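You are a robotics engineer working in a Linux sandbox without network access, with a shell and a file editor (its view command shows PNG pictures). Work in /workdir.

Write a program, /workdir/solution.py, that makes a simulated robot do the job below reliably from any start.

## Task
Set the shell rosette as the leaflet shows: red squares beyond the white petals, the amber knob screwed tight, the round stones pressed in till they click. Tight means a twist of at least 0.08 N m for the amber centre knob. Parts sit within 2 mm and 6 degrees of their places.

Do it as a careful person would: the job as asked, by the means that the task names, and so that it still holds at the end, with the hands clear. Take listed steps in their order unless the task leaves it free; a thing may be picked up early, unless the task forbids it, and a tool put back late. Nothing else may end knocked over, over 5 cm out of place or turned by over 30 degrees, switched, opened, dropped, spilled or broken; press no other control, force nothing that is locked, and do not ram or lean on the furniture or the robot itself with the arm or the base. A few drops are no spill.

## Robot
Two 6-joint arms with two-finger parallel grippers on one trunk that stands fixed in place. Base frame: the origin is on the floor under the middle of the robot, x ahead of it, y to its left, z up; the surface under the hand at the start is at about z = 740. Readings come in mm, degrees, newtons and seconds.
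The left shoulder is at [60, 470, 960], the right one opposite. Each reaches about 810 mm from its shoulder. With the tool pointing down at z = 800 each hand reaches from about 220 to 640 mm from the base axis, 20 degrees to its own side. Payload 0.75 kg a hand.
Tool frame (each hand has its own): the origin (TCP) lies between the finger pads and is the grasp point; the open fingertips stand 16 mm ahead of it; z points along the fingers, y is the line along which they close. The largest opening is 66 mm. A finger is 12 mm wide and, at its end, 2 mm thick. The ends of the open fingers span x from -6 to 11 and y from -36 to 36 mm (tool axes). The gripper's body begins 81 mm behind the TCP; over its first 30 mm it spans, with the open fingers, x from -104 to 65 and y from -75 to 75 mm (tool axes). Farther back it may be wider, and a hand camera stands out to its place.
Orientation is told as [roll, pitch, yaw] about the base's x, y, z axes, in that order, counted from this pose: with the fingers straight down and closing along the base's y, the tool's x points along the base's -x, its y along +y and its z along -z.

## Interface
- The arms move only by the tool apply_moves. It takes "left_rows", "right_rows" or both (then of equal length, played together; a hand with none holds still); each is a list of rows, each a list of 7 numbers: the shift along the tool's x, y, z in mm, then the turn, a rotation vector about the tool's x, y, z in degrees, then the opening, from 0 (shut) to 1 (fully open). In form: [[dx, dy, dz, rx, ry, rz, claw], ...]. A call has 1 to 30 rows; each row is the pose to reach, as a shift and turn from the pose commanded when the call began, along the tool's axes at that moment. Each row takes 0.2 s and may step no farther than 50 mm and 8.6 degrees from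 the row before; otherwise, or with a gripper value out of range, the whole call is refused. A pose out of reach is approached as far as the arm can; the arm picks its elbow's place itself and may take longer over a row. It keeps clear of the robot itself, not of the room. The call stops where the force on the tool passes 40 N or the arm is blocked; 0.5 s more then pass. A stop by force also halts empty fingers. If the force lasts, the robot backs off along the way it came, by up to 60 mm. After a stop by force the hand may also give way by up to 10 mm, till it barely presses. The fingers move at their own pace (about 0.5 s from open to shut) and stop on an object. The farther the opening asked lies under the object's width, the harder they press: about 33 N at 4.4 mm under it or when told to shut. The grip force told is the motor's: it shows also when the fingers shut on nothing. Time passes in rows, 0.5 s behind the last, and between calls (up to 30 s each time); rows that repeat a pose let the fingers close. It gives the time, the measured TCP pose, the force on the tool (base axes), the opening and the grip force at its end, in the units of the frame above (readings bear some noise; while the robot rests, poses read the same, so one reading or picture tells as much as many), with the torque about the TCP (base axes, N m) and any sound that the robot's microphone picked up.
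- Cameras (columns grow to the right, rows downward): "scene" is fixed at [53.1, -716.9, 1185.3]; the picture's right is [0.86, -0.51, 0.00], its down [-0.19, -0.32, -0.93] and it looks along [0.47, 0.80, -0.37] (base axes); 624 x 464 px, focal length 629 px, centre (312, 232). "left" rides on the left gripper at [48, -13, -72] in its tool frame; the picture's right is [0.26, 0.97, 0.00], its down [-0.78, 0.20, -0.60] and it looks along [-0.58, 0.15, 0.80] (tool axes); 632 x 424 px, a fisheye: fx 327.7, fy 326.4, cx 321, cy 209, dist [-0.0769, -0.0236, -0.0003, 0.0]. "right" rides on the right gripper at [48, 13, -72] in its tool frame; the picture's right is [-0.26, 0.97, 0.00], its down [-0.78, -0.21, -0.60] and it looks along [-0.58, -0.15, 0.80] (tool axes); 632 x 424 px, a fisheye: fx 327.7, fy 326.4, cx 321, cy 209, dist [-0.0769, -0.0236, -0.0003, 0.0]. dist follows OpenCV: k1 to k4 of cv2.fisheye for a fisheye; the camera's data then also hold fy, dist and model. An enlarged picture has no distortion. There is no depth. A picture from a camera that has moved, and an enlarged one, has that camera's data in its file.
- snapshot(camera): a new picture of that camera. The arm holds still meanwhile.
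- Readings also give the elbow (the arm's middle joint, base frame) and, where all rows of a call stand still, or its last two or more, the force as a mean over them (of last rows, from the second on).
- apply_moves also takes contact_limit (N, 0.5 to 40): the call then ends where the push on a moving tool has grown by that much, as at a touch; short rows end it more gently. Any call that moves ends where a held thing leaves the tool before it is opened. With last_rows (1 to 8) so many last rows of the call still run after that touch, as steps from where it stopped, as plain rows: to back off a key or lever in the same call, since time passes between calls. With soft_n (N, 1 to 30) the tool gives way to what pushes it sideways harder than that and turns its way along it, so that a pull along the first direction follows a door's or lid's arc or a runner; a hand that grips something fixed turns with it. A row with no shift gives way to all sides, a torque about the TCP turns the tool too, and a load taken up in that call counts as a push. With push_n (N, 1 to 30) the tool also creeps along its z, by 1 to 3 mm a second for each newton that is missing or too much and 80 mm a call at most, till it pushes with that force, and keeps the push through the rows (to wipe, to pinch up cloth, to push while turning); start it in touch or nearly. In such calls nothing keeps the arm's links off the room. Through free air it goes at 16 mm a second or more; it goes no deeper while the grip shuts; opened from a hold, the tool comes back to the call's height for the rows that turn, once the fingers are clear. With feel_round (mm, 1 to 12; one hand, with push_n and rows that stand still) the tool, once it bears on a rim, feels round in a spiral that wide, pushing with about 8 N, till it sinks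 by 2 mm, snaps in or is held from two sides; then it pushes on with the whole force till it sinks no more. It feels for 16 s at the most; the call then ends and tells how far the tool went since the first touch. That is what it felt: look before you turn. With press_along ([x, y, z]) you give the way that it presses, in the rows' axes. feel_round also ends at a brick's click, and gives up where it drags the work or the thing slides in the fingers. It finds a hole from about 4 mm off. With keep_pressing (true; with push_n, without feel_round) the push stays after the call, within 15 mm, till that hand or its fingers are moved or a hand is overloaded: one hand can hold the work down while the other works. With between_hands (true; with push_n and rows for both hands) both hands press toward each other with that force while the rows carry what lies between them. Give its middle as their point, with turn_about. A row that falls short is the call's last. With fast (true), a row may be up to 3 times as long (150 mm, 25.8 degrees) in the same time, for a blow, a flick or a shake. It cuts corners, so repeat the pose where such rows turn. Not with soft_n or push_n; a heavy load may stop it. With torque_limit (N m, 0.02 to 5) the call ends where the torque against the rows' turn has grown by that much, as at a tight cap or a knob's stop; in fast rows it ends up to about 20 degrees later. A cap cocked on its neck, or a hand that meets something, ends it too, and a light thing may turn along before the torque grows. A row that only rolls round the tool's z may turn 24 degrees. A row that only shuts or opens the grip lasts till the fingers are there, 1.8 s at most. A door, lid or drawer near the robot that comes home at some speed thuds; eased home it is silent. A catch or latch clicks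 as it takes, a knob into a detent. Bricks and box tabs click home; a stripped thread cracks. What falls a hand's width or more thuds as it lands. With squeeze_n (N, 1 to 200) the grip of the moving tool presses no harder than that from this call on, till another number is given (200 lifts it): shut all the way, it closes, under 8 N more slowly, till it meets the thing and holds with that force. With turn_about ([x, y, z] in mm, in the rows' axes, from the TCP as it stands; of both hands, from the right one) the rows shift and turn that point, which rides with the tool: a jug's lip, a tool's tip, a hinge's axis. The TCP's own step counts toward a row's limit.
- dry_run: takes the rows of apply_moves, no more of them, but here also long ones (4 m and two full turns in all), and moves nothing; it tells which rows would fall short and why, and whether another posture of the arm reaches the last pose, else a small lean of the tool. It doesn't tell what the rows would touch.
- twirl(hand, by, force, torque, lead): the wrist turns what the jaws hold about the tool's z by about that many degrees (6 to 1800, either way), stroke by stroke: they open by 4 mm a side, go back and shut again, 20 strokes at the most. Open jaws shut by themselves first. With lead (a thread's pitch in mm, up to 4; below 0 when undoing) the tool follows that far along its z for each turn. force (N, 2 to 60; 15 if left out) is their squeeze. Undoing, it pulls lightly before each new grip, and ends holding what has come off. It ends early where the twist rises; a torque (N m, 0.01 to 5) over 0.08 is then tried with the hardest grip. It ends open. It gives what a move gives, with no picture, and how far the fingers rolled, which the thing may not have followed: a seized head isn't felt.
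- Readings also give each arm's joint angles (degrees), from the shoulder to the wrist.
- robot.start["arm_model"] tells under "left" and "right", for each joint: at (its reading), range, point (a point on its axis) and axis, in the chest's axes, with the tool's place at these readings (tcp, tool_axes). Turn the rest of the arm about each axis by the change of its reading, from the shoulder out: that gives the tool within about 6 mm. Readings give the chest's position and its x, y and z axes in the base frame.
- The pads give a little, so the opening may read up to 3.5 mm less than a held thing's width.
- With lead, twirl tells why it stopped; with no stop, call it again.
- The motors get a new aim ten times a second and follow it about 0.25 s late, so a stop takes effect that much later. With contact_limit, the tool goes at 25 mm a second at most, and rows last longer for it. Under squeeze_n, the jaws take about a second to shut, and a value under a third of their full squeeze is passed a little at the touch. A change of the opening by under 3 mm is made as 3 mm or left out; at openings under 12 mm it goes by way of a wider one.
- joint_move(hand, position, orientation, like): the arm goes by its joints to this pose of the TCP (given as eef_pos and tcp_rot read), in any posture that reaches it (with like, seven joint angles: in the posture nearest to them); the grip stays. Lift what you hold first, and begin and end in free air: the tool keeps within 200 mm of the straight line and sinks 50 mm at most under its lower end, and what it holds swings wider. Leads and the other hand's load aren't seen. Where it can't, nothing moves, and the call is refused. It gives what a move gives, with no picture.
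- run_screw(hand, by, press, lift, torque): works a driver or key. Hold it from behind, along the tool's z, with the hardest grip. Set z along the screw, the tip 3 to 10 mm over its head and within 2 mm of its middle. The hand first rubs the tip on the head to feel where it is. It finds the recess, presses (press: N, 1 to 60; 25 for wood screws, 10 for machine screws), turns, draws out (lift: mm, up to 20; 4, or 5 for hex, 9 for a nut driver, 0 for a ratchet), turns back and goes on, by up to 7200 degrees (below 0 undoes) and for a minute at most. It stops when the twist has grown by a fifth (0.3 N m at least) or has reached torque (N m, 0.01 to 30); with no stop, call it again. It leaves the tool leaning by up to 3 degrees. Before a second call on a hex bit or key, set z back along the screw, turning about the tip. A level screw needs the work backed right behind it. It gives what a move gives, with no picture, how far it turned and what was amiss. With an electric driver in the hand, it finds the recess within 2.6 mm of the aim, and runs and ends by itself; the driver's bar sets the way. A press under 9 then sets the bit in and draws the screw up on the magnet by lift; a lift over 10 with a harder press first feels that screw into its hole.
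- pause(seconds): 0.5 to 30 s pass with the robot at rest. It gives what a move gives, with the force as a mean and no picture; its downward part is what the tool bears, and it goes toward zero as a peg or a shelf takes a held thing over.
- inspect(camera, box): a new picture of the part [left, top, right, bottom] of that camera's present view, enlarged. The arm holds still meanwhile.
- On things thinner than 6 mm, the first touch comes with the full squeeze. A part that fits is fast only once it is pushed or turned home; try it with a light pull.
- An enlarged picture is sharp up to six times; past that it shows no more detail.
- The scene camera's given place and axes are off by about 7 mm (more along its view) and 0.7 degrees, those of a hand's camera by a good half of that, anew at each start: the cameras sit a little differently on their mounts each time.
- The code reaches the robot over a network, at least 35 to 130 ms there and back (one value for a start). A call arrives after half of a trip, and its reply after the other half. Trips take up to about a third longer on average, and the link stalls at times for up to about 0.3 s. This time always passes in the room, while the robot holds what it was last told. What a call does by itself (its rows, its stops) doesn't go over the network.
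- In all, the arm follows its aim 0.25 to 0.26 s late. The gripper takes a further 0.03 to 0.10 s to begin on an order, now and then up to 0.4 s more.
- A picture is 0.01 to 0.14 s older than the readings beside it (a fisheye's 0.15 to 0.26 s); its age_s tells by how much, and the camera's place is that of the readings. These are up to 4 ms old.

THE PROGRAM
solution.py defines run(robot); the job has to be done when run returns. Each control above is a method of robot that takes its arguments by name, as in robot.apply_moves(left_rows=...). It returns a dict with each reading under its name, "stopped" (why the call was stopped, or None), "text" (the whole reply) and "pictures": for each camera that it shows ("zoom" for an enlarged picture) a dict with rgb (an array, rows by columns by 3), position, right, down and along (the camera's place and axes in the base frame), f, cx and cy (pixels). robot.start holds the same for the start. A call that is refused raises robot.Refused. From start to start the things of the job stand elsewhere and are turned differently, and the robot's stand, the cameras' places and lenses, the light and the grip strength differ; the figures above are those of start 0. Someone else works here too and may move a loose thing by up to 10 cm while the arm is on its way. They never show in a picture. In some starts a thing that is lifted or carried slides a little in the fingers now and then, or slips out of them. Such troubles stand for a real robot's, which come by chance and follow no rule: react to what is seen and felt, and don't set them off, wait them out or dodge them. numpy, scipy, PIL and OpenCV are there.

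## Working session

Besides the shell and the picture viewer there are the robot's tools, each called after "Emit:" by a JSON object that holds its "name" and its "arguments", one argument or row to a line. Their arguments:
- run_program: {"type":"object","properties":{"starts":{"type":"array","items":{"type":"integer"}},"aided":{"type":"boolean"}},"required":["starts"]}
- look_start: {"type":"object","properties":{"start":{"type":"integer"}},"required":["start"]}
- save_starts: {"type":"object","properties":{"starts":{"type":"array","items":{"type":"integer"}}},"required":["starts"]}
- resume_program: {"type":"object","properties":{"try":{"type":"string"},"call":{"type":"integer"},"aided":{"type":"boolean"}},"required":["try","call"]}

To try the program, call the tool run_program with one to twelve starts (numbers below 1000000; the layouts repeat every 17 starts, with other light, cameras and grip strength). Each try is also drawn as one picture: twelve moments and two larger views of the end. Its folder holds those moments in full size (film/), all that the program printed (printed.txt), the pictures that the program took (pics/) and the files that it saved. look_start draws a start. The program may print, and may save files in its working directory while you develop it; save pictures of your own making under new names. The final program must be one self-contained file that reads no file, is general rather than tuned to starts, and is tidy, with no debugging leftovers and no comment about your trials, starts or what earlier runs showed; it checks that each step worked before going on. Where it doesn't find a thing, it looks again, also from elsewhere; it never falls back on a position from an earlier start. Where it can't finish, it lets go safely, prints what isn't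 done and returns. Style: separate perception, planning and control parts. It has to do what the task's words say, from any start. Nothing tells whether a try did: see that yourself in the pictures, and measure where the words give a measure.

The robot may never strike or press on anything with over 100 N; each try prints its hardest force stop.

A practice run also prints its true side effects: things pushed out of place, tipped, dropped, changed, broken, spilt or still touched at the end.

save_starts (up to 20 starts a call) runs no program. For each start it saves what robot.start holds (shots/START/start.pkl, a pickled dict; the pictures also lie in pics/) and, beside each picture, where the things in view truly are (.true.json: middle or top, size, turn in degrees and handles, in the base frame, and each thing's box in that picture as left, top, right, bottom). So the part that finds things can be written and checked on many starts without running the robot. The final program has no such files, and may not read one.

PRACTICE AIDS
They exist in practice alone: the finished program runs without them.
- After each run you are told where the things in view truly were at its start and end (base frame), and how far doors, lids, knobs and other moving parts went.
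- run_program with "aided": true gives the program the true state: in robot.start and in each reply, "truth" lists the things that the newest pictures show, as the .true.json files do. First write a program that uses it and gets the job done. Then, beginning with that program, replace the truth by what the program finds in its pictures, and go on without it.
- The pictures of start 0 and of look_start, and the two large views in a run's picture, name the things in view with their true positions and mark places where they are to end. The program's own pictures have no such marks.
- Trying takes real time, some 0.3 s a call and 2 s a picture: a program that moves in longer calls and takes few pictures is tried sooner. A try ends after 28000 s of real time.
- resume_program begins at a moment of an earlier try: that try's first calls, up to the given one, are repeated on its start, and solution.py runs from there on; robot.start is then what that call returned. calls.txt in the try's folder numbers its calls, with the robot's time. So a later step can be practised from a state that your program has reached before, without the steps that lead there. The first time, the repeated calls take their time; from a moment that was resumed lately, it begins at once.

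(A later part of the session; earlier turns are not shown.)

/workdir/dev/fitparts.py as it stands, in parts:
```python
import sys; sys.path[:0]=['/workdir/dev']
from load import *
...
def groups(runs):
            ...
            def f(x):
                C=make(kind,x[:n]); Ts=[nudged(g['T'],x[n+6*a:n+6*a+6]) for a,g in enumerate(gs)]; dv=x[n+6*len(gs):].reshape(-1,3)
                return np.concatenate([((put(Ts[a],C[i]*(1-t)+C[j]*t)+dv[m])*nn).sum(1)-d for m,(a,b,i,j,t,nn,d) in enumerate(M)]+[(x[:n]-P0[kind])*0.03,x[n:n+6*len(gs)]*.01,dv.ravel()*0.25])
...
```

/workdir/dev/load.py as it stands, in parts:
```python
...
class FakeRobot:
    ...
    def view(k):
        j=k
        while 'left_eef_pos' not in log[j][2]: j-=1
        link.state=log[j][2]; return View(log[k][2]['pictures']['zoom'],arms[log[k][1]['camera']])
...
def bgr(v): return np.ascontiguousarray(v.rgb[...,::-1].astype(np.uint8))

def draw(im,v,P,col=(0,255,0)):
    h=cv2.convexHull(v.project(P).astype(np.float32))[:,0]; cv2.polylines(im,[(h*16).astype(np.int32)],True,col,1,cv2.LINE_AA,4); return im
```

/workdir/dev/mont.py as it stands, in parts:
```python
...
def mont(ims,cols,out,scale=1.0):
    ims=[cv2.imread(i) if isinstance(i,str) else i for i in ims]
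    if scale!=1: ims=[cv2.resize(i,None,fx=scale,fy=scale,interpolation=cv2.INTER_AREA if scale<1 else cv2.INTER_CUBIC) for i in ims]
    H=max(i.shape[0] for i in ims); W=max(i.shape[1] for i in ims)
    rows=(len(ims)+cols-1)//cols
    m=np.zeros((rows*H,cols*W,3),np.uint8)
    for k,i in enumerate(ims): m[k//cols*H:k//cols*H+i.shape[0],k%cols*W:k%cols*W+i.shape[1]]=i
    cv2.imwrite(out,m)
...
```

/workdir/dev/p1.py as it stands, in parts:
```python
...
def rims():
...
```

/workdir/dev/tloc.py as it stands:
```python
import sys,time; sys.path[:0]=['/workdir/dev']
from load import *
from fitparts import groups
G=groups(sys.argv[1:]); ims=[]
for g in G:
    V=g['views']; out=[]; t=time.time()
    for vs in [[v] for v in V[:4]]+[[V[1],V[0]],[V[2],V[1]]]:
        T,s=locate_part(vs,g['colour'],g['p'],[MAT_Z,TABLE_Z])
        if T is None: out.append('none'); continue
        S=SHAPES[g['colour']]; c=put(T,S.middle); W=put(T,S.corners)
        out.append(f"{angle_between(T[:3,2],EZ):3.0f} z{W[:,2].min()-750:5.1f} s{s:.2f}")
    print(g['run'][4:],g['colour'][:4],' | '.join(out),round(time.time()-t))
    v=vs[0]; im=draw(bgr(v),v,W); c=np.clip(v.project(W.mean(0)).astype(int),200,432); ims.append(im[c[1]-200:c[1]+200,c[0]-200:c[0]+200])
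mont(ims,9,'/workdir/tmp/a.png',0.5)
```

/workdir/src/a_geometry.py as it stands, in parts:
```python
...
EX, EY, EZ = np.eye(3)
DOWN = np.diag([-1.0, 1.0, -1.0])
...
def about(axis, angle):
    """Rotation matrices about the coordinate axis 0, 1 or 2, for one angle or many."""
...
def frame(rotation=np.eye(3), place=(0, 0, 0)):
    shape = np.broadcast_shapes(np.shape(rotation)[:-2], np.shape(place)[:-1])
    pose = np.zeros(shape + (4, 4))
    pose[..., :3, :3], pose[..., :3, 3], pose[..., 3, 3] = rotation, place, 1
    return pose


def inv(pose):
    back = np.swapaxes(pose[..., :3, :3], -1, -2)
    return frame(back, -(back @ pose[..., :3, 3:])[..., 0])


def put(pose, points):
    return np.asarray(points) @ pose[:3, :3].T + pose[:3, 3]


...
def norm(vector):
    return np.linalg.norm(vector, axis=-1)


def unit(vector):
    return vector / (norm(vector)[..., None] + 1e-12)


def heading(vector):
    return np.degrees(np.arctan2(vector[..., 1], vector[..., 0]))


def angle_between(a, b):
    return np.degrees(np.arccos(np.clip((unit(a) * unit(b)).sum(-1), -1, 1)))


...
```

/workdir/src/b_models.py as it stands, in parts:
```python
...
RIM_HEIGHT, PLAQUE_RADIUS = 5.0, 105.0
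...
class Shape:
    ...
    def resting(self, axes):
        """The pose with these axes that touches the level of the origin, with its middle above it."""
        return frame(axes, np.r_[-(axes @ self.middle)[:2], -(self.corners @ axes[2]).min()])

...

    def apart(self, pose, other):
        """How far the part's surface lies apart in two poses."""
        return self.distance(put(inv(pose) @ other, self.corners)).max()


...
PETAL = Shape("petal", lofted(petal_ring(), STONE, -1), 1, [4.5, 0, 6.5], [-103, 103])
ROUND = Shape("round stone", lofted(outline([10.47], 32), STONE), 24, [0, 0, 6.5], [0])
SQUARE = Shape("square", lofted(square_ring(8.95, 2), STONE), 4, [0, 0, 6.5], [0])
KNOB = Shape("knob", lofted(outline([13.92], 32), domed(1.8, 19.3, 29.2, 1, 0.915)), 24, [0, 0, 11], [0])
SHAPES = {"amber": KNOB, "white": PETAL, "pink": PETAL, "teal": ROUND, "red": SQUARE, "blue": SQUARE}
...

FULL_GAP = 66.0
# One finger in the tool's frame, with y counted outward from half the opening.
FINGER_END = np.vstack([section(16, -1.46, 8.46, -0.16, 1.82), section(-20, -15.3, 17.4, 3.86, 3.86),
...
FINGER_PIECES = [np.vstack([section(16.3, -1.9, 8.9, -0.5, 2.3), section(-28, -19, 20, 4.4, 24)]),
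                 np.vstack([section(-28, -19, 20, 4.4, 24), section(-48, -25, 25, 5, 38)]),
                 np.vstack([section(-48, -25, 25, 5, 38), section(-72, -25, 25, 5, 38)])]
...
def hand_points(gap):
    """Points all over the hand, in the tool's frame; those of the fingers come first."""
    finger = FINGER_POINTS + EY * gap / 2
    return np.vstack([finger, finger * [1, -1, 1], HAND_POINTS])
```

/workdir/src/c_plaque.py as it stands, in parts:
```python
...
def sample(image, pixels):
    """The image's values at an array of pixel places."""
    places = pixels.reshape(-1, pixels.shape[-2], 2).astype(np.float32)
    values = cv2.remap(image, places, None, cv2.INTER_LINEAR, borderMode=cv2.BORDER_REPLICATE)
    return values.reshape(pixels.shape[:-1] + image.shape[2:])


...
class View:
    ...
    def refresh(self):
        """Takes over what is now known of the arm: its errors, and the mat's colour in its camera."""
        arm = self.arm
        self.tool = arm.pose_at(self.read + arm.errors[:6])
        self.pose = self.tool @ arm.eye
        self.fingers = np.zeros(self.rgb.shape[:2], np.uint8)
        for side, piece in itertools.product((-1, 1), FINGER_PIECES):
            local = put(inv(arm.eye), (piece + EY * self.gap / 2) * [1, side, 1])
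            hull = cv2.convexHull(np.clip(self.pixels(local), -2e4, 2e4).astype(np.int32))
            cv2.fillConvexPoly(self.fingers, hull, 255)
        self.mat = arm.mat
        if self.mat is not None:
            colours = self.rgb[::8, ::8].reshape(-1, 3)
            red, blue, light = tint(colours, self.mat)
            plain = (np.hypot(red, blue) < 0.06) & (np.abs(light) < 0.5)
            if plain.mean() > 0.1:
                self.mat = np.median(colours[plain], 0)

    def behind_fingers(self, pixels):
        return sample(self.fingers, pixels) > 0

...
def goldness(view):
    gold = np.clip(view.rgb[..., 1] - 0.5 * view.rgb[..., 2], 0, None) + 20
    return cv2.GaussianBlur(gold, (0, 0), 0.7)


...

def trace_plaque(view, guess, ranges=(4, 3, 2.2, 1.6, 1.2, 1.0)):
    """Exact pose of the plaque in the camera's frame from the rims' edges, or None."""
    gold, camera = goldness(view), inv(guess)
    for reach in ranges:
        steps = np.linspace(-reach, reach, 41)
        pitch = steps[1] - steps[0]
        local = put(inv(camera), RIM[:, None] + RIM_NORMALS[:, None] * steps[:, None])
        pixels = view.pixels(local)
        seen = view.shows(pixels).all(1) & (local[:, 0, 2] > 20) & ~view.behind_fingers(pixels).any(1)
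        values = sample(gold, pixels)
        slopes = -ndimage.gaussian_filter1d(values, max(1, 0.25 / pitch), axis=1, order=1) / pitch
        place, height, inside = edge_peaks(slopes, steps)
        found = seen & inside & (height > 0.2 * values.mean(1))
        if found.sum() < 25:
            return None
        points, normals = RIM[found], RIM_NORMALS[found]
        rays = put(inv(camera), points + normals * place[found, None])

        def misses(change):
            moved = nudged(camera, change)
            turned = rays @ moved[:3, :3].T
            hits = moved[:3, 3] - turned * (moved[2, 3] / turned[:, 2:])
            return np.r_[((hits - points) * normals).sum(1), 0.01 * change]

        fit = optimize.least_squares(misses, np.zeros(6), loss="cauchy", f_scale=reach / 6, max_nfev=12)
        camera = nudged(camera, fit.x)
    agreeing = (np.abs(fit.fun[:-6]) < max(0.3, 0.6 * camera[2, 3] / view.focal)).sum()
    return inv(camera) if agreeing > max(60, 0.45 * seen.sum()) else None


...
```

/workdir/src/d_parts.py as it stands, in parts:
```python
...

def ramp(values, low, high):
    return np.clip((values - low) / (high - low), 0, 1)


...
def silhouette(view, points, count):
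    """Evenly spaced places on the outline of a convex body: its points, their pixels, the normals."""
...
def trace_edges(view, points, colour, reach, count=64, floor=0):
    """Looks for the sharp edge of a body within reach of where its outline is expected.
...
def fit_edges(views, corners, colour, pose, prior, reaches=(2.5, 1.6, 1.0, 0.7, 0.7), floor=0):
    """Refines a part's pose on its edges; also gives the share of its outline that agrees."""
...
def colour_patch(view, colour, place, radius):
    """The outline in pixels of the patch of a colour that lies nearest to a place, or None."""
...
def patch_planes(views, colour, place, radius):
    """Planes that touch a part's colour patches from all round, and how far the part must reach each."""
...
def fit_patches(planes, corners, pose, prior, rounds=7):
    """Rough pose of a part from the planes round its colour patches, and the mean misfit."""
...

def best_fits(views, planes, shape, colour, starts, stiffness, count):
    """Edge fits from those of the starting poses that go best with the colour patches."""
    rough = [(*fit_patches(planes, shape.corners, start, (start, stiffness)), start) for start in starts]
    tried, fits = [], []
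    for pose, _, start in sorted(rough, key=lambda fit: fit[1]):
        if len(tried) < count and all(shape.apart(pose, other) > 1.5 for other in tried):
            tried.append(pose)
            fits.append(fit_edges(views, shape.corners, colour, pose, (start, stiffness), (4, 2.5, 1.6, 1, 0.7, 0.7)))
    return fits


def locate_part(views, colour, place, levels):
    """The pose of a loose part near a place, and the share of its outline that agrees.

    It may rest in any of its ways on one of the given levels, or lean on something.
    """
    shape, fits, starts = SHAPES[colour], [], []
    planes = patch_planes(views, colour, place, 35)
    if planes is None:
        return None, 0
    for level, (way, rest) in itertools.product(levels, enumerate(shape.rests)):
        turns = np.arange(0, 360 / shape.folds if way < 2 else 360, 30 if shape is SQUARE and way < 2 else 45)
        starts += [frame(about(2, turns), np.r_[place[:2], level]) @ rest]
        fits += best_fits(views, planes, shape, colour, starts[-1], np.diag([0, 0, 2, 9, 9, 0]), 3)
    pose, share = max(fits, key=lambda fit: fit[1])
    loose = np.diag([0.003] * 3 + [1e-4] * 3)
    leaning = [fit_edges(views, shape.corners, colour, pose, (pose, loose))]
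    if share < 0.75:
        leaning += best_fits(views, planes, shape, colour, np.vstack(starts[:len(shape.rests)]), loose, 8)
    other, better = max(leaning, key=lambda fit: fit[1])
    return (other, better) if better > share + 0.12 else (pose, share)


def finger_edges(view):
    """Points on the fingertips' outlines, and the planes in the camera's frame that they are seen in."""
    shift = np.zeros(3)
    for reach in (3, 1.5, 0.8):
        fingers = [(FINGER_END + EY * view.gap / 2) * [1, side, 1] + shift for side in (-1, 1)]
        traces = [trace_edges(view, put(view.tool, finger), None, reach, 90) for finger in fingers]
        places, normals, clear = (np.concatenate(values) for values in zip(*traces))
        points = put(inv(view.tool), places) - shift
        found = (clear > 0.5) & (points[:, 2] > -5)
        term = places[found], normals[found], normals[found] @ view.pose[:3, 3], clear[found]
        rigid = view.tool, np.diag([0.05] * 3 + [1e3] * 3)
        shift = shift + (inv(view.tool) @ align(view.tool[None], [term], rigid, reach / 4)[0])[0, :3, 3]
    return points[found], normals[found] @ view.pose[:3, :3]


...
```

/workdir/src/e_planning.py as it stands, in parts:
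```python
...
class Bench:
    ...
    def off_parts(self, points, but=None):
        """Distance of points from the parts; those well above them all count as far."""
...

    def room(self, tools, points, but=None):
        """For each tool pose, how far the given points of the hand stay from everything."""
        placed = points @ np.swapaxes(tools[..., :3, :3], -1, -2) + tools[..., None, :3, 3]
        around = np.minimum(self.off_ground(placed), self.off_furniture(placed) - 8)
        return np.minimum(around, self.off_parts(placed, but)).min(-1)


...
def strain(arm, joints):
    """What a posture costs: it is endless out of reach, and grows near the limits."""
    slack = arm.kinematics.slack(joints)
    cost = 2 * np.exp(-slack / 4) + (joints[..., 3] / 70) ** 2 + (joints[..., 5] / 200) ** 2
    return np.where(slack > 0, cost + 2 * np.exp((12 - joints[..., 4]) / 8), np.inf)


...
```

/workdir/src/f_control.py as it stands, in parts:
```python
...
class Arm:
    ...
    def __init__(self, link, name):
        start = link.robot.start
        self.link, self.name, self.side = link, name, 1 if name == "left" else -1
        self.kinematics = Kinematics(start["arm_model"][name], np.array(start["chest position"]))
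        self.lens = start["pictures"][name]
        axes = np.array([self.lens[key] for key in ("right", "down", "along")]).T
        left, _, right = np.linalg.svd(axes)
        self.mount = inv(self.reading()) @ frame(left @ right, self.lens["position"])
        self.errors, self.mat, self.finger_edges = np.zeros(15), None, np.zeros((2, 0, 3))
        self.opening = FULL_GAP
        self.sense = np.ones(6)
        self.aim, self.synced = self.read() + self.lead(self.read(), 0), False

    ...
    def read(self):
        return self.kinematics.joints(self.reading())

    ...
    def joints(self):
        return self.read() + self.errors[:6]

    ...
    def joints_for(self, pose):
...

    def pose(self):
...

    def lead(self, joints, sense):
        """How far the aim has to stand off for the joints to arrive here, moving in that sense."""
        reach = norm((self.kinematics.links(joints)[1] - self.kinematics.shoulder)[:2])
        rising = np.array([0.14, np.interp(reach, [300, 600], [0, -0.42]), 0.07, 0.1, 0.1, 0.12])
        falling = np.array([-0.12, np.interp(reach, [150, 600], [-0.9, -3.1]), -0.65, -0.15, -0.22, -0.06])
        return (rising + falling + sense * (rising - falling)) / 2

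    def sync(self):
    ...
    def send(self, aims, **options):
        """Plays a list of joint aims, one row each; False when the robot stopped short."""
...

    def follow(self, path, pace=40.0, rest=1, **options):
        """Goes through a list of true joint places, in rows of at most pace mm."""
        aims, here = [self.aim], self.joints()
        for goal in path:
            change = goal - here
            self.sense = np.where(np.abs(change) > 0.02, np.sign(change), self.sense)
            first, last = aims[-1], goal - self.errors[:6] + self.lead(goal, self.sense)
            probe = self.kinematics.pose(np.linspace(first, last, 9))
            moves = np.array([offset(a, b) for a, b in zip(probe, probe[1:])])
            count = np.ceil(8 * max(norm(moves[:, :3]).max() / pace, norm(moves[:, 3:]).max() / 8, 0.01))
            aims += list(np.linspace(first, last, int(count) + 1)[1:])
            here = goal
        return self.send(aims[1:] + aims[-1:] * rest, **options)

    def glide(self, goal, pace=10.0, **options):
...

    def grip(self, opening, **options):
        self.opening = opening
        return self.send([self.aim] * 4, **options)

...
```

```bash
cd /workdir; python3 - <<'E'
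s=open('src/d_parts.py').read()
s=s.replace('''    other, better = max(leaning, key=lambda fit: fit[1])
    return (other, better) if better > share + 0.12 else (pose, share)
''','''    pose, share = max(fits + [(other, agreeing - 0.1) for other, agreeing in leaning], key=lambda fit: fit[1])
    rival = max([0] + [agreeing for other, agreeing in fits + leaning if angle_between(other[:3, 2], pose[:3, 2]) > 40])
    return pose, share, share - rival
''').replace("        return None, 0\n","        return None, 0, 0\n").replace('''"""The pose of a loose part near a place, and the share of its outline that agrees.
''','''"""The pose of a loose part, the share of its outline that agrees, and its lead over other attitudes.
''')
open('src/d_parts.py','w').write(s)
s=open('dev/tloc.py').read()
s=s.replace("T,s=","T,s,m=").replace("s{s:.2f}","{s:.2f} {m:.2f}").replace("V[:4]]+[[V[1],V[0]],[V[2],V[1]]]","V[:5]]+[[V[-1],V[1]]]").replace("z{W[:,2].min()-750:5.1f}","{W[:,2].min()-750:5.1f}")
open('dev/tloc.py','w').write(s)
E
python3 dev/tloc.py 010_start0 010_start5 009_start14 009_start8 009_start1
```

```text
start0 ambe  90 -10.1 0.73 0.31 |  90  -9.9 0.79 0.43 |  92 -11.1 0.63 0.12 |  90 -10.8 0.64 0.17 |  93 -10.4 0.69 0.10 |  90 -10.2 0.68 0.18 1
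start0 red 177  -3.5 0.87 -0.10 |   0  -0.1 0.80 0.24 |   0  -0.0 0.65 0.09 |   0  -0.1 0.73 0.13 |   0   0.1 0.75 0.01 |   0  -0.2 0.74 0.11 1
start0 blue   0   0.1 0.96 0.34 |   0  -0.0 0.76 0.24 |   3  -0.4 0.67 0.03 |   0   0.0 0.87 0.32 |   0   0.0 0.94 0.31 |   0   0.0 0.84 0.25 1
start0 teal 180 -10.0 0.95 0.54 | 180 -10.0 0.89 0.40 | 180  -9.9 0.86 0.42 | 180 -10.1 0.85 0.18 | 180 -10.1 0.82 0.12 | 180 -10.2 0.84 0.13 1
start0 teal   0  -0.0 0.91 0.44 |   3  -1.4 0.75 -0.08 |   3  -1.3 0.81 0.07 |   0   0.0 0.79 0.32 |   0   0.1 0.86 0.31 |   0  -0.1 0.80 0.23 1
start0 whit   1   1.0 0.86 -0.09 |   0   0.1 0.70 0.24 |   0   0.1 0.92 0.45 |  90 -10.0 0.33 0.05 |   0   0.1 0.83 0.25 |   0  -0.1 0.70 0.16 2
start0 pink   1   1.0 0.86 -0.09 |   0   0.3 0.69 -0.06 |   0   0.1 0.76 0.19 |   2   0.2 0.69 -0.06 |   0  -0.1 0.90 0.44 |   0  -0.2 0.67 0.02 2
start5 ambe   0  -0.0 0.59 -0.07 |   0  -0.1 0.65 0.08 |   0   0.1 0.84 0.54 |   0  -0.0 0.66 0.07 |   0  -0.0 0.65 0.08 |   0  -0.1 0.64 0.22 1
start5 red   2  -1.8 0.87 0.39 |   0  -0.2 0.61 -0.06 |   0   0.0 0.82 0.23 |   2  -1.2 0.72 0.05 |   0  -0.1 0.87 0.32 |   0  -0.3 0.76 0.18 1
start5 blue   0   0.0 0.93 0.38 |   3  -1.0 0.69 -0.00 |   3  -1.2 0.80 0.06 |   0   0.1 0.88 0.24 |   0  -0.0 0.93 0.39 |   0  -0.1 0.85 0.28 1
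start5 teal   0  -9.9 0.83 0.12 |   0 -10.1 0.64 0.05 |   0  -9.9 0.75 -0.00 |   0  -9.9 0.88 0.14 |   1  -8.7 0.89 0.11 |   0  -9.9 0.72 -0.03 1
start5 teal   0  -8.7 0.89 0.11 |   0 -10.0 0.61 0.22 |   0 -10.0 0.78 0.25 |   0  -9.8 0.82 0.23 |   0 -10.0 0.89 0.29 |   0 -10.0 0.73 0.06 1
start5 whit 175  -0.9 0.86 -0.09 |   0   0.2 0.74 0.17 | 178  -0.3 0.64 0.11 |   1   0.6 0.75 0.18 | 178  -1.9 0.52 0.26 | 180  -9.8 0.21 -0.00 2
start5 pink 178  -1.2 0.86 0.32 |   0   0.2 0.74 -0.02 |   0   0.2 0.77 0.21 |   0   0.2 0.64 0.06 |   2   0.7 0.66 -0.09 | 180  -0.6 0.59 -0.07 2
start14 pink 167  -6.2 0.82 -0.10 |  25  -9.6 0.88 0.10 |  26  -8.9 0.86 0.08 |  26  -9.0 0.85 0.11 |  25  -7.8 0.85 0.11 |  25  -8.2 0.84 0.13 3
start14 teal   0  -0.0 0.94 0.52 |   1  -1.4 0.84 0.42 |   0  -0.1 0.87 0.44 |   2  -1.4 0.85 0.44 |   0  -0.1 0.85 0.44 |   0  -0.3 0.90 0.28 1
start14 whit   7   0.4 0.86 -0.10 |   0  -0.0 0.95 0.37 |   0   0.1 0.95 0.37 |   0   0.1 0.94 0.31 |   0   0.8 0.87 0.07 |   0   0.2 0.88 0.00 2
start14 pink   1   0.7 0.86 0.24 |   0   0.1 0.89 0.31 |   0   0.2 0.88 0.17 |   0  -0.0 0.95 0.44 |   0   0.2 0.90 0.24 |   0   0.1 0.90 0.07 2
```

```bash
cd /workdir; python3 - <<'E'
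import sys; sys.path[:0]=['/workdir/dev']
from fitparts import *
G=groups(['010_start5','009_start14']); ims=[]
for g in (G[5],G[6],G[7]):
    for v in g['views'][:5]:
        T,s,m=locate_part([v],g['colour'],g['p'],[MAT_Z,TABLE_Z]); im=bgr(v); p=colour_patch(v,g['colour'],g['p'],35)
        if p is not None: cv2.polylines(im,[p.astype(np.int32)],True,(255,0,0),1)
        ims.append(draw(im,v,put(T,SHAPES[g['colour']].corners)))
mont(ims,5,'/workdir/tmp/a.png',0.6)
E
```

```text
(no output)
```

View /workdir/tmp/a.png

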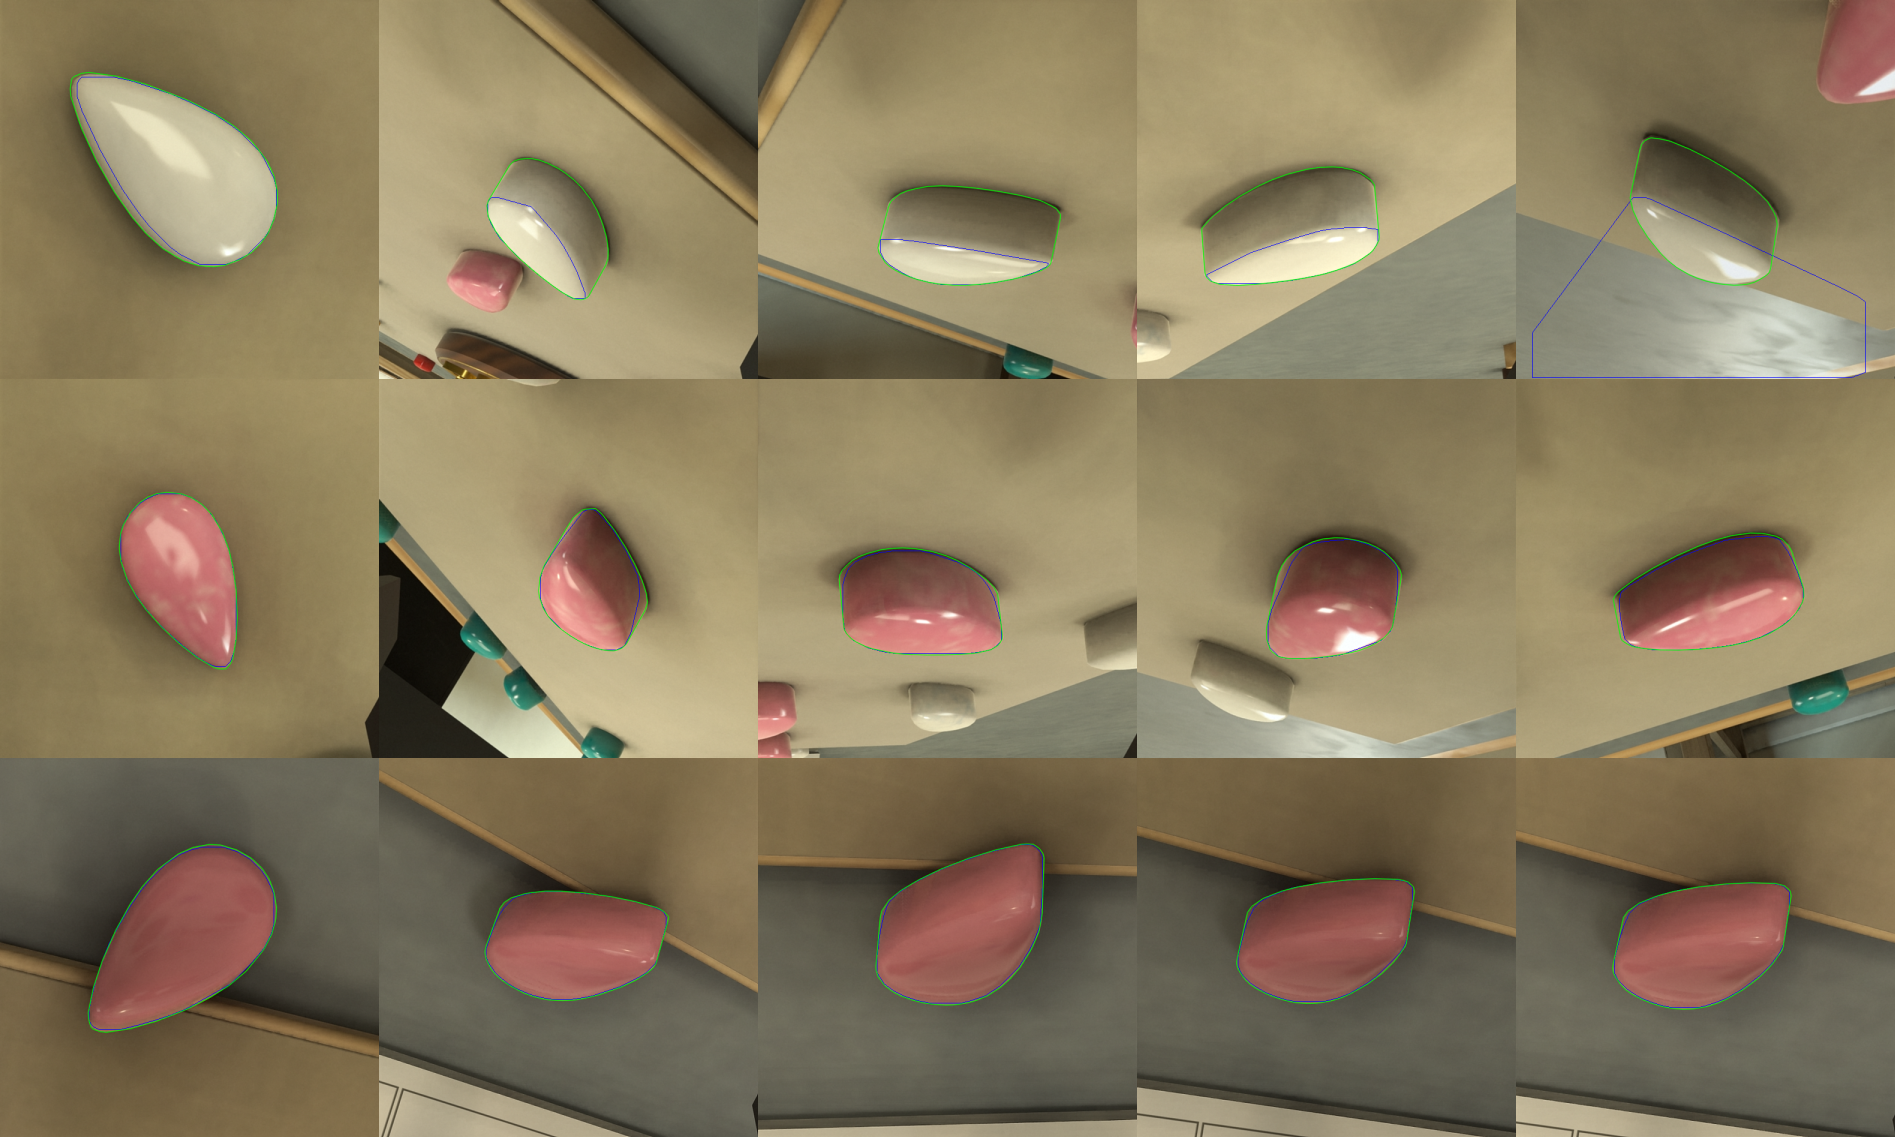

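```bash
cd /workdir; python3 - <<'E'
import sys; sys.path[:0]=['/workdir/dev']
from fitparts import *
def sole(view,shape,pose):
    ring=put(pose,shape.corners[shape.corners[:,2]==0]); sight=unit(view.pose[:3,3]-pose[:3,3])
    if sight@pose[:3,2]>-0.3: return None
    places,normals,clear=trace_edges(view,ring,None,0.7,40)
    near=(unit(places-pose[:3,3])-pose[:3,2])@sight>0.75
    miss=((places-view.pose[:3,3])*normals).sum(1)
    return (np.maximum(clear,0)*np.exp(-(miss/0.3)**2))[near].mean(),near.sum()
G=groups(['010_start0','010_start5','009_start14'])
for g in G:
    if g['colour']=='amber' and g is not G[0]: continue
    S=SHAPES[g['colour']]; out=[]
    for v in g['views'][:5]:
        pl=patch_planes([v],g['colour'],g['p'],35); st=frame(about(2,np.arange(0,360,45)),np.r_[g['p'][:2],750])@S.rests[2 if S is KNOB else 1]
        fits=best_fits([v],pl,S,g['colour'],st,np.diag([0.003]*3+[1e-4]*3),4); T,s=max(fits,key=lambda f:f[1]); r=sole(v,S,T)
        out.append(f"{angle_between(T[:3,2],EZ):3.0f} {s:.2f} "+('  --   ' if r is None else f'{r[0]:.2f} {r[1]:2d}'))
    print(g['colour'][:4],' | '.join(out))
E
```

```text
ambe  90 0.68   --    |  91 0.82 0.22 19 |  92 0.73 0.28 20 |  90 0.74   --    |  93 0.79 0.20 18
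red 177 0.97 0.34 40 | 176 0.69 0.57 15 | 174 0.56 0.50 18 | 176 0.60 0.36 17 | 176 0.74 0.43 17
blue 171 0.88 0.36 34 | 176 0.71 0.40 15 | 172 0.64 0.54 18 | 179 0.79 0.10 17 | 178 0.80 0.32 19
teal 179 0.97 0.66 40 | 179 0.90 0.86 18 | 179 0.91 0.90 18 | 179 0.88 0.89 20 | 179 0.86 0.89 20
teal 180 0.93 0.02 40 | 175 0.83 0.45 18 | 175 0.73 0.37 18 | 176 0.80 0.38 18 | 177 0.71 0.27 19
whit 179 0.96 0.00 40 | 176 0.77 0.17 16 | 152 0.48   --    |  96 0.18   --    | 152 0.34   --   
pink 179 0.95 0.04 40 | 178 0.75 0.45 18 | 147 0.34 0.25 22 | 137 0.75   --    | 178 0.72 0.20 17
red 176 0.85 0.13 40 | 178 0.67 0.24 15 | 176 0.72 0.65 16 | 176 0.67 0.30 16 | 179 0.86 0.21 19
blue 180 0.95 0.06 40 | 176 0.70 0.23 15 | 173 0.75 0.08 18 | 178 0.76 0.35 19 | 178 0.85 0.12 21
teal 177 0.89 0.25 29 | 176 0.59 0.42 17 | 178 0.73 0.34 19 | 177 0.88 0.22 23 | 180 0.99 0.17 29
teal 180 0.99 0.06 40 | 161 0.39   --    | 177 0.79 0.32 18 | 178 0.78 0.50 18 | 177 0.84 0.18 22
whit 175 0.96 0.02 40 | 159 0.35   --    | 141 0.37   --    | 149 0.38   --    | 137 0.19   --   
pink 171 0.89 0.14 40 | 178 0.76 0.37 17 | 134 0.68   --    | 178 0.59 0.28 19 | 119 0.75   --   
pink 167 0.92 0.08 40 | 102 0.75   --    | 155 0.78 0.15 19 | 154 0.72 0.17 19 | 100 0.72   --   
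teal 180 0.91 0.05 40 | 177 0.84 0.32 22 | 177 0.82 0.25 22 | 178 0.85 0.18 22 | 177 0.79 0.13 23
whit 175 0.96 0.01 40 | 179 0.97 0.09 22 | 138 0.43   --    | 178 0.87 0.29 23 | 139 0.45   --   
pink 179 0.96 0.12 40 | 180 0.93 0.12 22 | 179 0.84 0.09 22 | 179 0.92 0.15 22 | 178 0.84 0.15 22
```

```bash
cd /workdir; cat > tmp/sole.py <<'E'
import sys; sys.path[:0]=['/workdir/dev']
from fitparts import *
def sole(view,shape,pose):
    sight=unit(view.pose[:3,3]-pose[:3,3])
    if sight@pose[:3,2]>-0.3: return None
    places,pixels,normals=silhouette(view,put(pose,shape.corners[shape.corners[:,2]==0]),240)
    scale=view.focal/norm(view.pose[:3,3]-pose[:3,3])
    lines=pixels[:,None]+normals[:,None]*np.linspace(-1.2,1.2,49)[:,None]*scale
    colours=ndimage.uniform_filter1d(np.log(sample(view.rgb,lines)+30),10,axis=0,mode='wrap')
    steps=ndimage.gaussian_filter1d(colours,1.5,axis=1,order=1)-ndimage.gaussian_filter1d(colours,4.5,axis=1,order=1)
    near=((unit(places-pose[:3,3])-pose[:3,2])@sight>0.8)
    return 1000*np.percentile(norm(steps[near,16:33]).max(1),40),near.sum()
G=groups(['010_start0','010_start5','009_start14'])
for g in G:
    if g['colour']=='amber' and g is not G[0]: continue
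    S=SHAPES[g['colour']]; out=[]
    for v in g['views'][:5]:
        pl=patch_planes([v],g['colour'],g['p'],35); st=frame(about(2,np.arange(0,360,45)),np.r_[g['p'][:2],750])@S.rests[2 if S is KNOB else 1]
        fits=best_fits([v],pl,S,g['colour'],st,np.diag([0.003]*3+[1e-4]*3),4); T,s=max(fits,key=lambda f:f[1]); r=sole(v,S,T)
        out.append(f"{angle_between(T[:3,2],EZ):3.0f} {s:.2f} "+('  -- ' if r is None else f'{r[0]:5.1f}'))
    print(g['colour'][:4],' | '.join(out), round(v.focal/norm(v.pose[:3,3]-g['p']),1))
E
python3 tmp/sole.py
```

```text
ambe  90 0.68   --  |  91 0.82   6.4 |  92 0.73   6.5 |  90 0.74   --  |  93 0.79   5.7 8.1
red 177 0.97  10.6 | 176 0.69   6.8 | 174 0.56  18.3 | 176 0.60  10.7 | 176 0.74  27.6 13.4
blue 171 0.88  11.5 | 176 0.71   5.6 | 172 0.64   8.1 | 179 0.79   7.0 | 178 0.80   6.3 11.6
teal 179 0.97  32.4 | 179 0.90  25.4 | 179 0.91  69.1 | 179 0.88  62.4 | 179 0.86  30.8 12.4
teal 180 0.93   6.2 | 175 0.83   4.7 | 175 0.73   6.0 | 176 0.80  10.0 | 177 0.71   6.4 12.7
whit 179 0.96   1.8 | 176 0.77   2.0 | 152 0.48   --  |  96 0.18   --  | 152 0.34   --  7.9
pink 179 0.95   2.3 | 178 0.75   5.8 | 147 0.34   1.8 | 137 0.75   --  | 178 0.72   1.7 6.6
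red 176 0.85   9.5 | 178 0.67   4.2 | 176 0.72  50.7 | 176 0.67   4.5 | 179 0.86   4.2 11.2
blue 180 0.95   8.3 | 176 0.70   4.2 | 173 0.75   6.9 | 178 0.76   8.8 | 178 0.85   4.2 11.4
teal 177 0.89   7.4 | 176 0.59   7.0 | 178 0.73   5.1 | 177 0.88   6.7 | 180 0.99   7.1 13.5
teal 180 0.99   7.6 | 161 0.39   --  | 177 0.79   6.1 | 178 0.78   3.9 | 177 0.84   5.6 12.4
whit 175 0.96   1.7 | 159 0.35   --  | 141 0.37   --  | 149 0.38   --  | 137 0.19   --  7.6
pink 171 0.89   2.8 | 178 0.76   2.2 | 134 0.68   --  | 178 0.59   2.1 | 119 0.75   --  7.4
pink 167 0.92   3.5 | 102 0.75   --  | 155 0.78   1.9 | 154 0.72   1.9 | 100 0.72   --  8.2
teal 180 0.91   3.8 | 177 0.84   5.0 | 177 0.82   4.0 | 178 0.85   3.8 | 177 0.79   3.9 8.2
whit 175 0.96   2.8 | 179 0.97   1.7 | 138 0.43   --  | 178 0.87   2.0 | 139 0.45   --  8.5
pink 179 0.96   3.1 | 180 0.93   2.6 | 179 0.84   2.7 | 179 0.92   2.1 | 178 0.84   3.4 8.4
```

```bash
cd /workdir; python3 - <<'E'
s=open('src/d_parts.py').read()
a=s.index('def best_fits'); b=s.index('def finger_edges')
s=s[:a]+'''def best_fits(views, planes, shape, colour, starts, stiffness, count):
    """Edge fits from those of the starting poses that go best with the colour patches."""
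    rough = [(*fit_patches(planes, shape.corners, start, (start, stiffness)), start) for start in starts]
    tried, fits = [], []
    for pose, _, start in sorted(rough, key=lambda fit: fit[1]):
        if len(tried) < count and all(shape.apart(pose, other) > 1.5 for other in tried):
            tried.append(pose)
            fits.append(fit_edges(views, shape.corners, colour, pose, (start, stiffness), WIDE_REACHES))
    return fits


def sole_evidence(view, shape, pose):
    """From -1 to 1: whether the crisp rim of the flat sole shows where this pose would have it."""
    sight = view.pose[:3, 3] - pose[:3, 3]
    if unit(sight) @ pose[:3, 2] > -0.3 or shape is KNOB:
        return 0
    places, pixels, normals = silhouette(view, put(pose, shape.corners[shape.corners[:, 2] == 0]), 240)
    lines = pixels[:, None] + normals[:, None] * np.linspace(-1.2, 1.2, 49)[:, None] * view.focal / norm(sight)
    colours = ndimage.uniform_filter1d(np.log(sample(view.rgb, lines) + 30), 10, axis=0, mode="wrap")
    fine, coarse = (ndimage.gaussian_filter1d(colours, width, axis=1, order=1) for width in (1.5, 4.5))
    facing = (unit(places - pose[:3, 3]) - pose[:3, 2]) @ unit(sight)
    crisp = norm(fine - coarse)[facing > min(0.7, np.median(facing)), 16:33].max(1)
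    return 2 * ramp(np.percentile(crisp, 30), 0.005, 0.015) - 1


def locate_part(views, colour, place, levels):
    """The pose of a loose part, the share of its outline that agrees, and its lead over other attitudes.

    It may rest in any of its ways on one of the given levels, or lean on something.
    """
    shape, fits, starts = SHAPES[colour], [], []
    planes = patch_planes(views, colour, place, 35)
    if planes is None:
        return None, 0, 0
    for level, (way, rest) in itertools.product(levels, enumerate(shape.rests)):
        turns = np.arange(0, 360 / shape.folds if way < 2 else 360, 30 if shape is SQUARE and way < 2 else 45)
        starts += [frame(about(2, turns), np.r_[place[:2], level]) @ rest]
        fits += best_fits(views, planes, shape, colour, starts[-1], RESTING, 3)
    if max(share for _, share in fits) < 0.75:
        leaning = best_fits(views, planes, shape, colour, np.vstack(starts[:len(shape.rests)]), LOOSE, 8)
        fits += [(pose, share - 0.1) for pose, share in leaning if shape.lean(pose) > 7 or not levels]
    scores = np.array([share + 0.15 * np.mean([sole_evidence(view, shape, pose) for view in views])
                       for pose, share in fits])
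    pose, share = fits[scores.argmax()]
    rivals = [angle_between(other[2, :3], shape.twins[:, :3, :3] @ pose[2, :3]).min() > 20 for other, _ in fits]
    return shape.upheld(pose), share, scores.max() - scores[rivals].max(initial=0)


def refit_part(view, colour, guess, stiffness, floor=0):
    """The pose of a part that should lie near a guess, and the share of its outline that agrees."""
    shape, prior = SHAPES[colour], (guess, stiffness)
    fits = [fit_edges([view], shape.corners, colour, guess, prior, floor=floor)]
    planes = patch_planes([view], colour, put(guess, shape.middle), 30)
    if planes is None:
        return guess, 0
    if fits[0][1] < 0.65:
        rough = fit_patches(planes, shape.corners, guess, prior)[0]
        fits += [fit_edges([view], shape.corners, colour, start, prior, WIDE_REACHES, floor) for start in (guess, rough)]
    return max(fits, key=lambda fit: fit[1])


'''+s[b:]
s=s.replace('''

def ramp(''','''WIDE_REACHES = (4, 2.5, 1.6, 1.0, 0.7, 0.7)
RESTING, LOOSE = np.diag([0, 0, 1, 4, 4, 0]), np.diag([0.003] * 3 + [1e-4] * 3)


def ramp(''',1)
open('src/d_parts.py','w').write(s)

s=open('src/b_models.py').read()
s=s.replace('''    def apart(self''','''    def lean(self, pose):
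        """By how much a pose leans against the nearest way of resting."""
        ups = self.rests[:, 2, :3] @ self.twins[:, :3, :3]
        return angle_between(ups, pose[2, :3]).min()

    def upheld(self, pose):
        """The pose of a round part turned about its own axis till its y is level; others unchanged."""
        return pose @ frame(about(2, heading(pose[2, :3]))) if self.folds > 4 else pose

    def apart(self''')
open('src/b_models.py','w').write(s)

s=open('src/c_plaque.py').read()
s=s.replace('''def trace_plaque(view, guess, ranges=(4, 3, 2.2, 1.6, 1.2, 1.0)):
    """Exact pose of the plaque in the camera's frame from the rims' edges, or None."""
    gold, camera = goldness(view), inv(guess)
''','''def trace_plaque(view, guess, covers=(), ranges=(4, 3, 2.2, 1.6, 1.2, 1.0)):
    """Exact pose of the plaque in the camera's frame from the rims' edges, or None.

    Covers are the corners, in the camera's frame, of bodies that may hide some of the rims.
    """
    gold, camera, hidden = goldness(view), inv(guess), view.fingers | view.mask(covers)
''').replace("& ~view.behind_fingers(pixels).any(1)\n","& ~sample(hidden, pixels[:, 10:31]).any(1)\n")
s=s.replace('''        self.fingers = np.zeros(self.rgb.shape[:2], np.uint8)
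        for side, piece in itertools.product((-1, 1), FINGER_PIECES):
            local = put(inv(arm.eye), (piece + EY * self.gap / 2) * [1, side, 1])
            hull = cv2.convexHull(np.clip(self.pixels(local), -2e4, 2e4).astype(np.int32))
            cv2.fillConvexPoly(self.fingers, hull, 255)
''','''        self.fingers = self.mask(put(inv(arm.eye), (piece + EY * self.gap / 2) * [1, side, 1])
                                 for side in (-1, 1) for piece in FINGER_PIECES)
''').replace('''    def behind_fingers(''','''    def mask(self, bodies):
        """What convex bodies, given by their corners in the camera's frame, cover of the picture."""
        mask = np.zeros(self.rgb.shape[:2], np.uint8)
        for corners in bodies:
            cv2.fillConvexPoly(mask, cv2.convexHull(np.clip(self.pixels(corners), -2e4, 2e4).astype(np.int32)), 255)
        return mask

    def behind_fingers(''')
open('src/c_plaque.py','w').write(s)

s=open('src/f_control.py').read()
s=s.replace("        self.sense = np.ones(6)\n","        self.sense, self.trim = np.ones(6), np.zeros((2, 6))\n")
s=s.replace("        return (rising + falling + sense * (rising - falling)) / 2\n","        rising, falling = rising + self.trim[1], falling + self.trim[0]\n        return (rising + falling + sense * (rising - falling)) / 2\n")
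s=s.replace('''    def follow(self, path, pace=40.0, rest=1, **options):
        """Goes through a list of true joint places, in rows of at most pace mm."""''','''    def follow(self, path, pace=40.0, rest=1, free=True, **options):
        """Goes through a list of true joint places, in rows of at most pace mm.

        A move that ends in free air teaches the arm how far its lead was off.
        """''')
s=s.replace('''        return self.send(aims[1:] + aims[-1:] * rest, **options)
''','''        done = self.send(aims[1:] + aims[-1:] * rest, **options)
        if done and free:
            self.trim[(self.sense > 0) * 1, range(6)] += np.clip(here - self.joints(), -0.4, 0.4)
            self.trim = np.clip(self.trim, -1.2, 1.2)
        return done
''')
s=s.replace('''    def grip(self''','''    def miss(self, goal):
        """Where the fingertips are, counted from where a pose would have them."""
        return put(self.pose(), TIP) - put(goal, TIP)

    def settle(self, goal, tolerance=0.4, tries=5):
        """Corrects the aim, in free air, till the fingertips are at the goal."""
        for _ in range(tries):
            if norm(self.miss(goal)) < tolerance or not self.follow([self.joints_for(goal)]):
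                break
        return norm(self.miss(goal))

    def grip(self''')
open('src/f_control.py','w').write(s)
s=open('src/b_models.py').read()
s=s.replace("FULL_GAP = 66.0\n","FULL_GAP, TIP = 66.0, np.array([3.5, 0, 16])\n")
open('src/b_models.py','w').write(s)
E
cat >> src/e_planning.py <<'E'


# ======================================================================================
# Planning: grasps, and chains of them that bring a part to a seat
# ======================================================================================


class Grasps:
    """The ways to hold one kind of part: tool poses in its frame, widths and costs.

    Seating grasps come from above and keep the fingertips over the rims. The others go all round
    the part; they serve to carry it about and to turn it over.
    """

    def __init__(self, shape):
        rows = [(0, pitch, True) for pitch in ([0] if shape is KNOB else range(-30, 31, 10))]
        rows += itertools.product([0, 90] if shape is PETAL else [0], range(-180, 180, 10), [False])
        table = [self.grasp(shape, *row, flip) for row in rows for flip in (0, 180)]
        self.tools, self.widths, self.costs, self.seating = (np.array(values) for values in zip(*table))

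    @staticmethod
    def grasp(shape, turn, pitch, seating, flip):
        axes = about(2, turn) @ about(1, pitch) @ about(2, flip) @ DOWN
        extent = shape.corners @ axes[:, 1]
        anchor, spot = TIP.copy(), shape.waist * [turn == 0, 1, 1] + axes[:, 1] * (extent.max() + extent.min()) / 2
        if not seating:
            spot += axes[:, 2] * 0.3 * shape.waist[2]
        elif shape is KNOB:
            anchor[0], spot[2] = 0, RIM_HEIGHT + 2
        else:
            aside = np.clip(-7 * axes[2, 0], -2.5, 2.5) * (shape is not SQUARE)
            anchor[0] += aside
            spot[2] = RIM_HEIGHT + (5 - abs(aside)) * abs(axes[2, 0])
        cost = (pitch / 28) ** 2 if seating else 0.3 + turn / 90
        return frame(axes, spot - axes @ anchor), np.ptp(extent), cost, seating


GRASPS = {shape: Grasps(shape) for shape in (PETAL, ROUND, SQUARE, KNOB)}
SPARE = 10.0


def grasp_costs(bench, arm, part, tools, widths, least_room=0.8):
    """What it costs to have the opened fingers round a part at these tool poses; endless if it can't be."""
    lean = np.degrees(np.arcsin(np.abs(tools[..., 2, 1])))
    costs, widths = np.full(lean.shape, np.inf), np.broadcast_to(widths, lean.shape)
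    good = (lean < 24) & (tools[..., 2, 2] < -0.6)
    costs[good] = strain(arm, arm.joints_for(tools[good])) + (lean[good] / 14) ** 2
    for width in np.unique(widths):
        good = (costs < 6) & (widths == width)
        points = hand_points(width + SPARE)
        room = bench.room(tools[good], points, part, 0.05 * (TIP[2] - points[:, 2]))
        costs[good] += np.where(room > least_room, 0.7 * np.exp(least_room - np.maximum(room, 0)), np.inf)
    return np.where(costs < 6, costs, np.inf)


def seat_costs(bench, arm, part, seat_poses, tools, widths):
    """Costs of holding a part in seats: an entry for each seat, turn of the part in it, and grasp."""
    goals = (seat_poses[:, None] @ part.shape.twins)[:, :, None] @ tools
    return grasp_costs(bench, arm, part, goals, widths - 4, -2.5), goals
E
python3 - <<'E'
s=open('/workdir/src/e_planning.py').read()
s=s.replace("def room(self, tools, points, but=None):","def room(self, tools, points, but=None, margins=0):").replace("return np.minimum(around, self.off_parts(placed, but)).min(-1)","return (np.minimum(around, self.off_parts(placed, but)) - margins).min(-1)")
open('/workdir/src/e_planning.py','w').write(s)
E
python3 dev/tloc.py 010_start0 010_start5 009_start14
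```

```text
start0 ambe  90 -10.1 0.73 0.36 |  90  -9.9 0.79 0.49 |  90 -10.5 0.64 0.23 |  90 -10.1 0.64 0.27 |  90 -10.0 0.64 0.15 |  90 -10.3 0.69 0.33 1
start0 red   0  -0.2 0.72 0.03 |   0  -0.1 0.79 0.22 |   0  -0.1 0.65 0.03 |   0  -0.1 0.74 0.28 |   0   0.1 0.75 0.18 |   0  -0.2 0.74 0.16 1
start0 blue   0   0.1 0.95 0.26 |   0  -0.0 0.76 0.20 |   0   0.2 0.67 0.09 |   0   0.0 0.87 0.30 |   0   0.1 0.94 0.40 |   0   0.0 0.84 0.29 1
start0 teal 180 -10.0 0.96 0.69 | 180  -9.9 0.89 0.53 | 180  -9.9 0.87 0.52 | 180 -10.1 0.85 0.28 | 180 -10.2 0.84 0.25 | 180 -10.3 0.83 0.25 1
start0 teal   0  -0.1 0.91 0.49 |   0  -0.2 0.70 0.35 |   0  -0.2 0.76 0.32 |   0  -0.0 0.70 0.34 |   0   0.1 0.87 0.39 |   0  -0.1 0.80 0.34 1
start0 whit   0   0.4 0.77 0.17 |   0   0.1 0.71 0.32 |   0   0.2 0.93 0.60 |  90 -10.1 0.25 0.01 |   0   0.2 0.84 0.41 |   0  -0.1 0.70 0.29 2
start0 pink   0   0.4 0.73 0.12 |   0   0.4 0.74 0.10 |   0   0.1 0.76 0.17 | 137  -2.6 0.65 0.02 |   0  -0.1 0.90 0.54 |   0  -0.3 0.67 0.26 2
start5 ambe   0  -0.1 0.60 0.04 |   0  -0.2 0.60 0.13 |   0   0.1 0.85 0.50 |   0  -0.0 0.65 0.13 |   0  -0.0 0.65 0.14 |   0  -0.2 0.64 0.29 1
start5 red   0  -0.2 0.80 0.35 |   0  -0.4 0.62 0.24 |   0   0.0 0.82 0.24 |   0  -0.3 0.76 0.40 |   0  -0.2 0.88 0.34 |   0  -0.4 0.77 0.26 1
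start5 blue   0   0.1 0.93 0.45 |   0  -0.2 0.70 0.30 |   0  -0.1 0.75 0.27 |   0   0.1 0.88 0.29 |   0  -0.1 0.93 0.51 |   0  -0.2 0.85 0.40 1
start5 teal   0  -9.8 0.84 0.24 |   0 -10.1 0.64 0.31 |   0  -9.8 0.77 0.29 |   0  -9.8 0.89 0.28 |   0  -9.7 0.86 0.11 |   0  -9.8 0.74 0.20 1
start5 teal   0  -9.7 0.85 0.10 |   0 -10.0 0.61 0.21 |   0 -10.0 0.78 0.42 |   0  -9.7 0.87 0.34 |   0 -10.0 0.89 0.41 |   0 -10.0 0.73 0.34 1
start5 whit   0   0.5 0.65 0.00 |   0   0.3 0.76 0.34 |   0   0.6 0.65 0.22 |   0   0.4 0.76 0.35 |  90   0.0 0.27 0.01 |   0   0.3 0.19 0.06 2
start5 pink 180  -0.4 0.83 0.05 |   0   0.4 0.76 0.39 |   0   0.2 0.79 0.22 |   0   0.4 0.70 0.30 | 119  -2.9 0.65 0.18 |   0   0.2 0.56 0.14 2
start14 pink  14  -4.8 0.82 0.15 |  25  -9.6 0.88 0.20 |  26  -8.9 0.86 0.29 |  26  -9.0 0.85 0.21 |  25  -7.8 0.85 0.21 |  25  -8.2 0.84 0.37 3
start14 teal   0  -0.1 0.94 0.64 |   0  -0.3 0.81 0.49 |   0  -0.2 0.88 0.60 |   0  -0.3 0.81 0.49 |   0  -0.2 0.87 0.54 |   0  -0.4 0.91 0.39 1
start14 whit   0   0.4 0.79 0.21 |   0  -0.0 0.95 0.51 |   0   0.2 0.96 0.48 |   0   0.2 0.95 0.45 |   0   0.4 0.89 0.21 |   0   0.3 0.90 0.16 2
start14 pink   0   0.3 0.84 0.30 |   0   0.2 0.91 0.44 |   0   0.2 0.90 0.30 |   0  -0.1 0.95 0.57 |   0   0.3 0.93 0.37 |   0   0.2 0.90 0.20 2
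```

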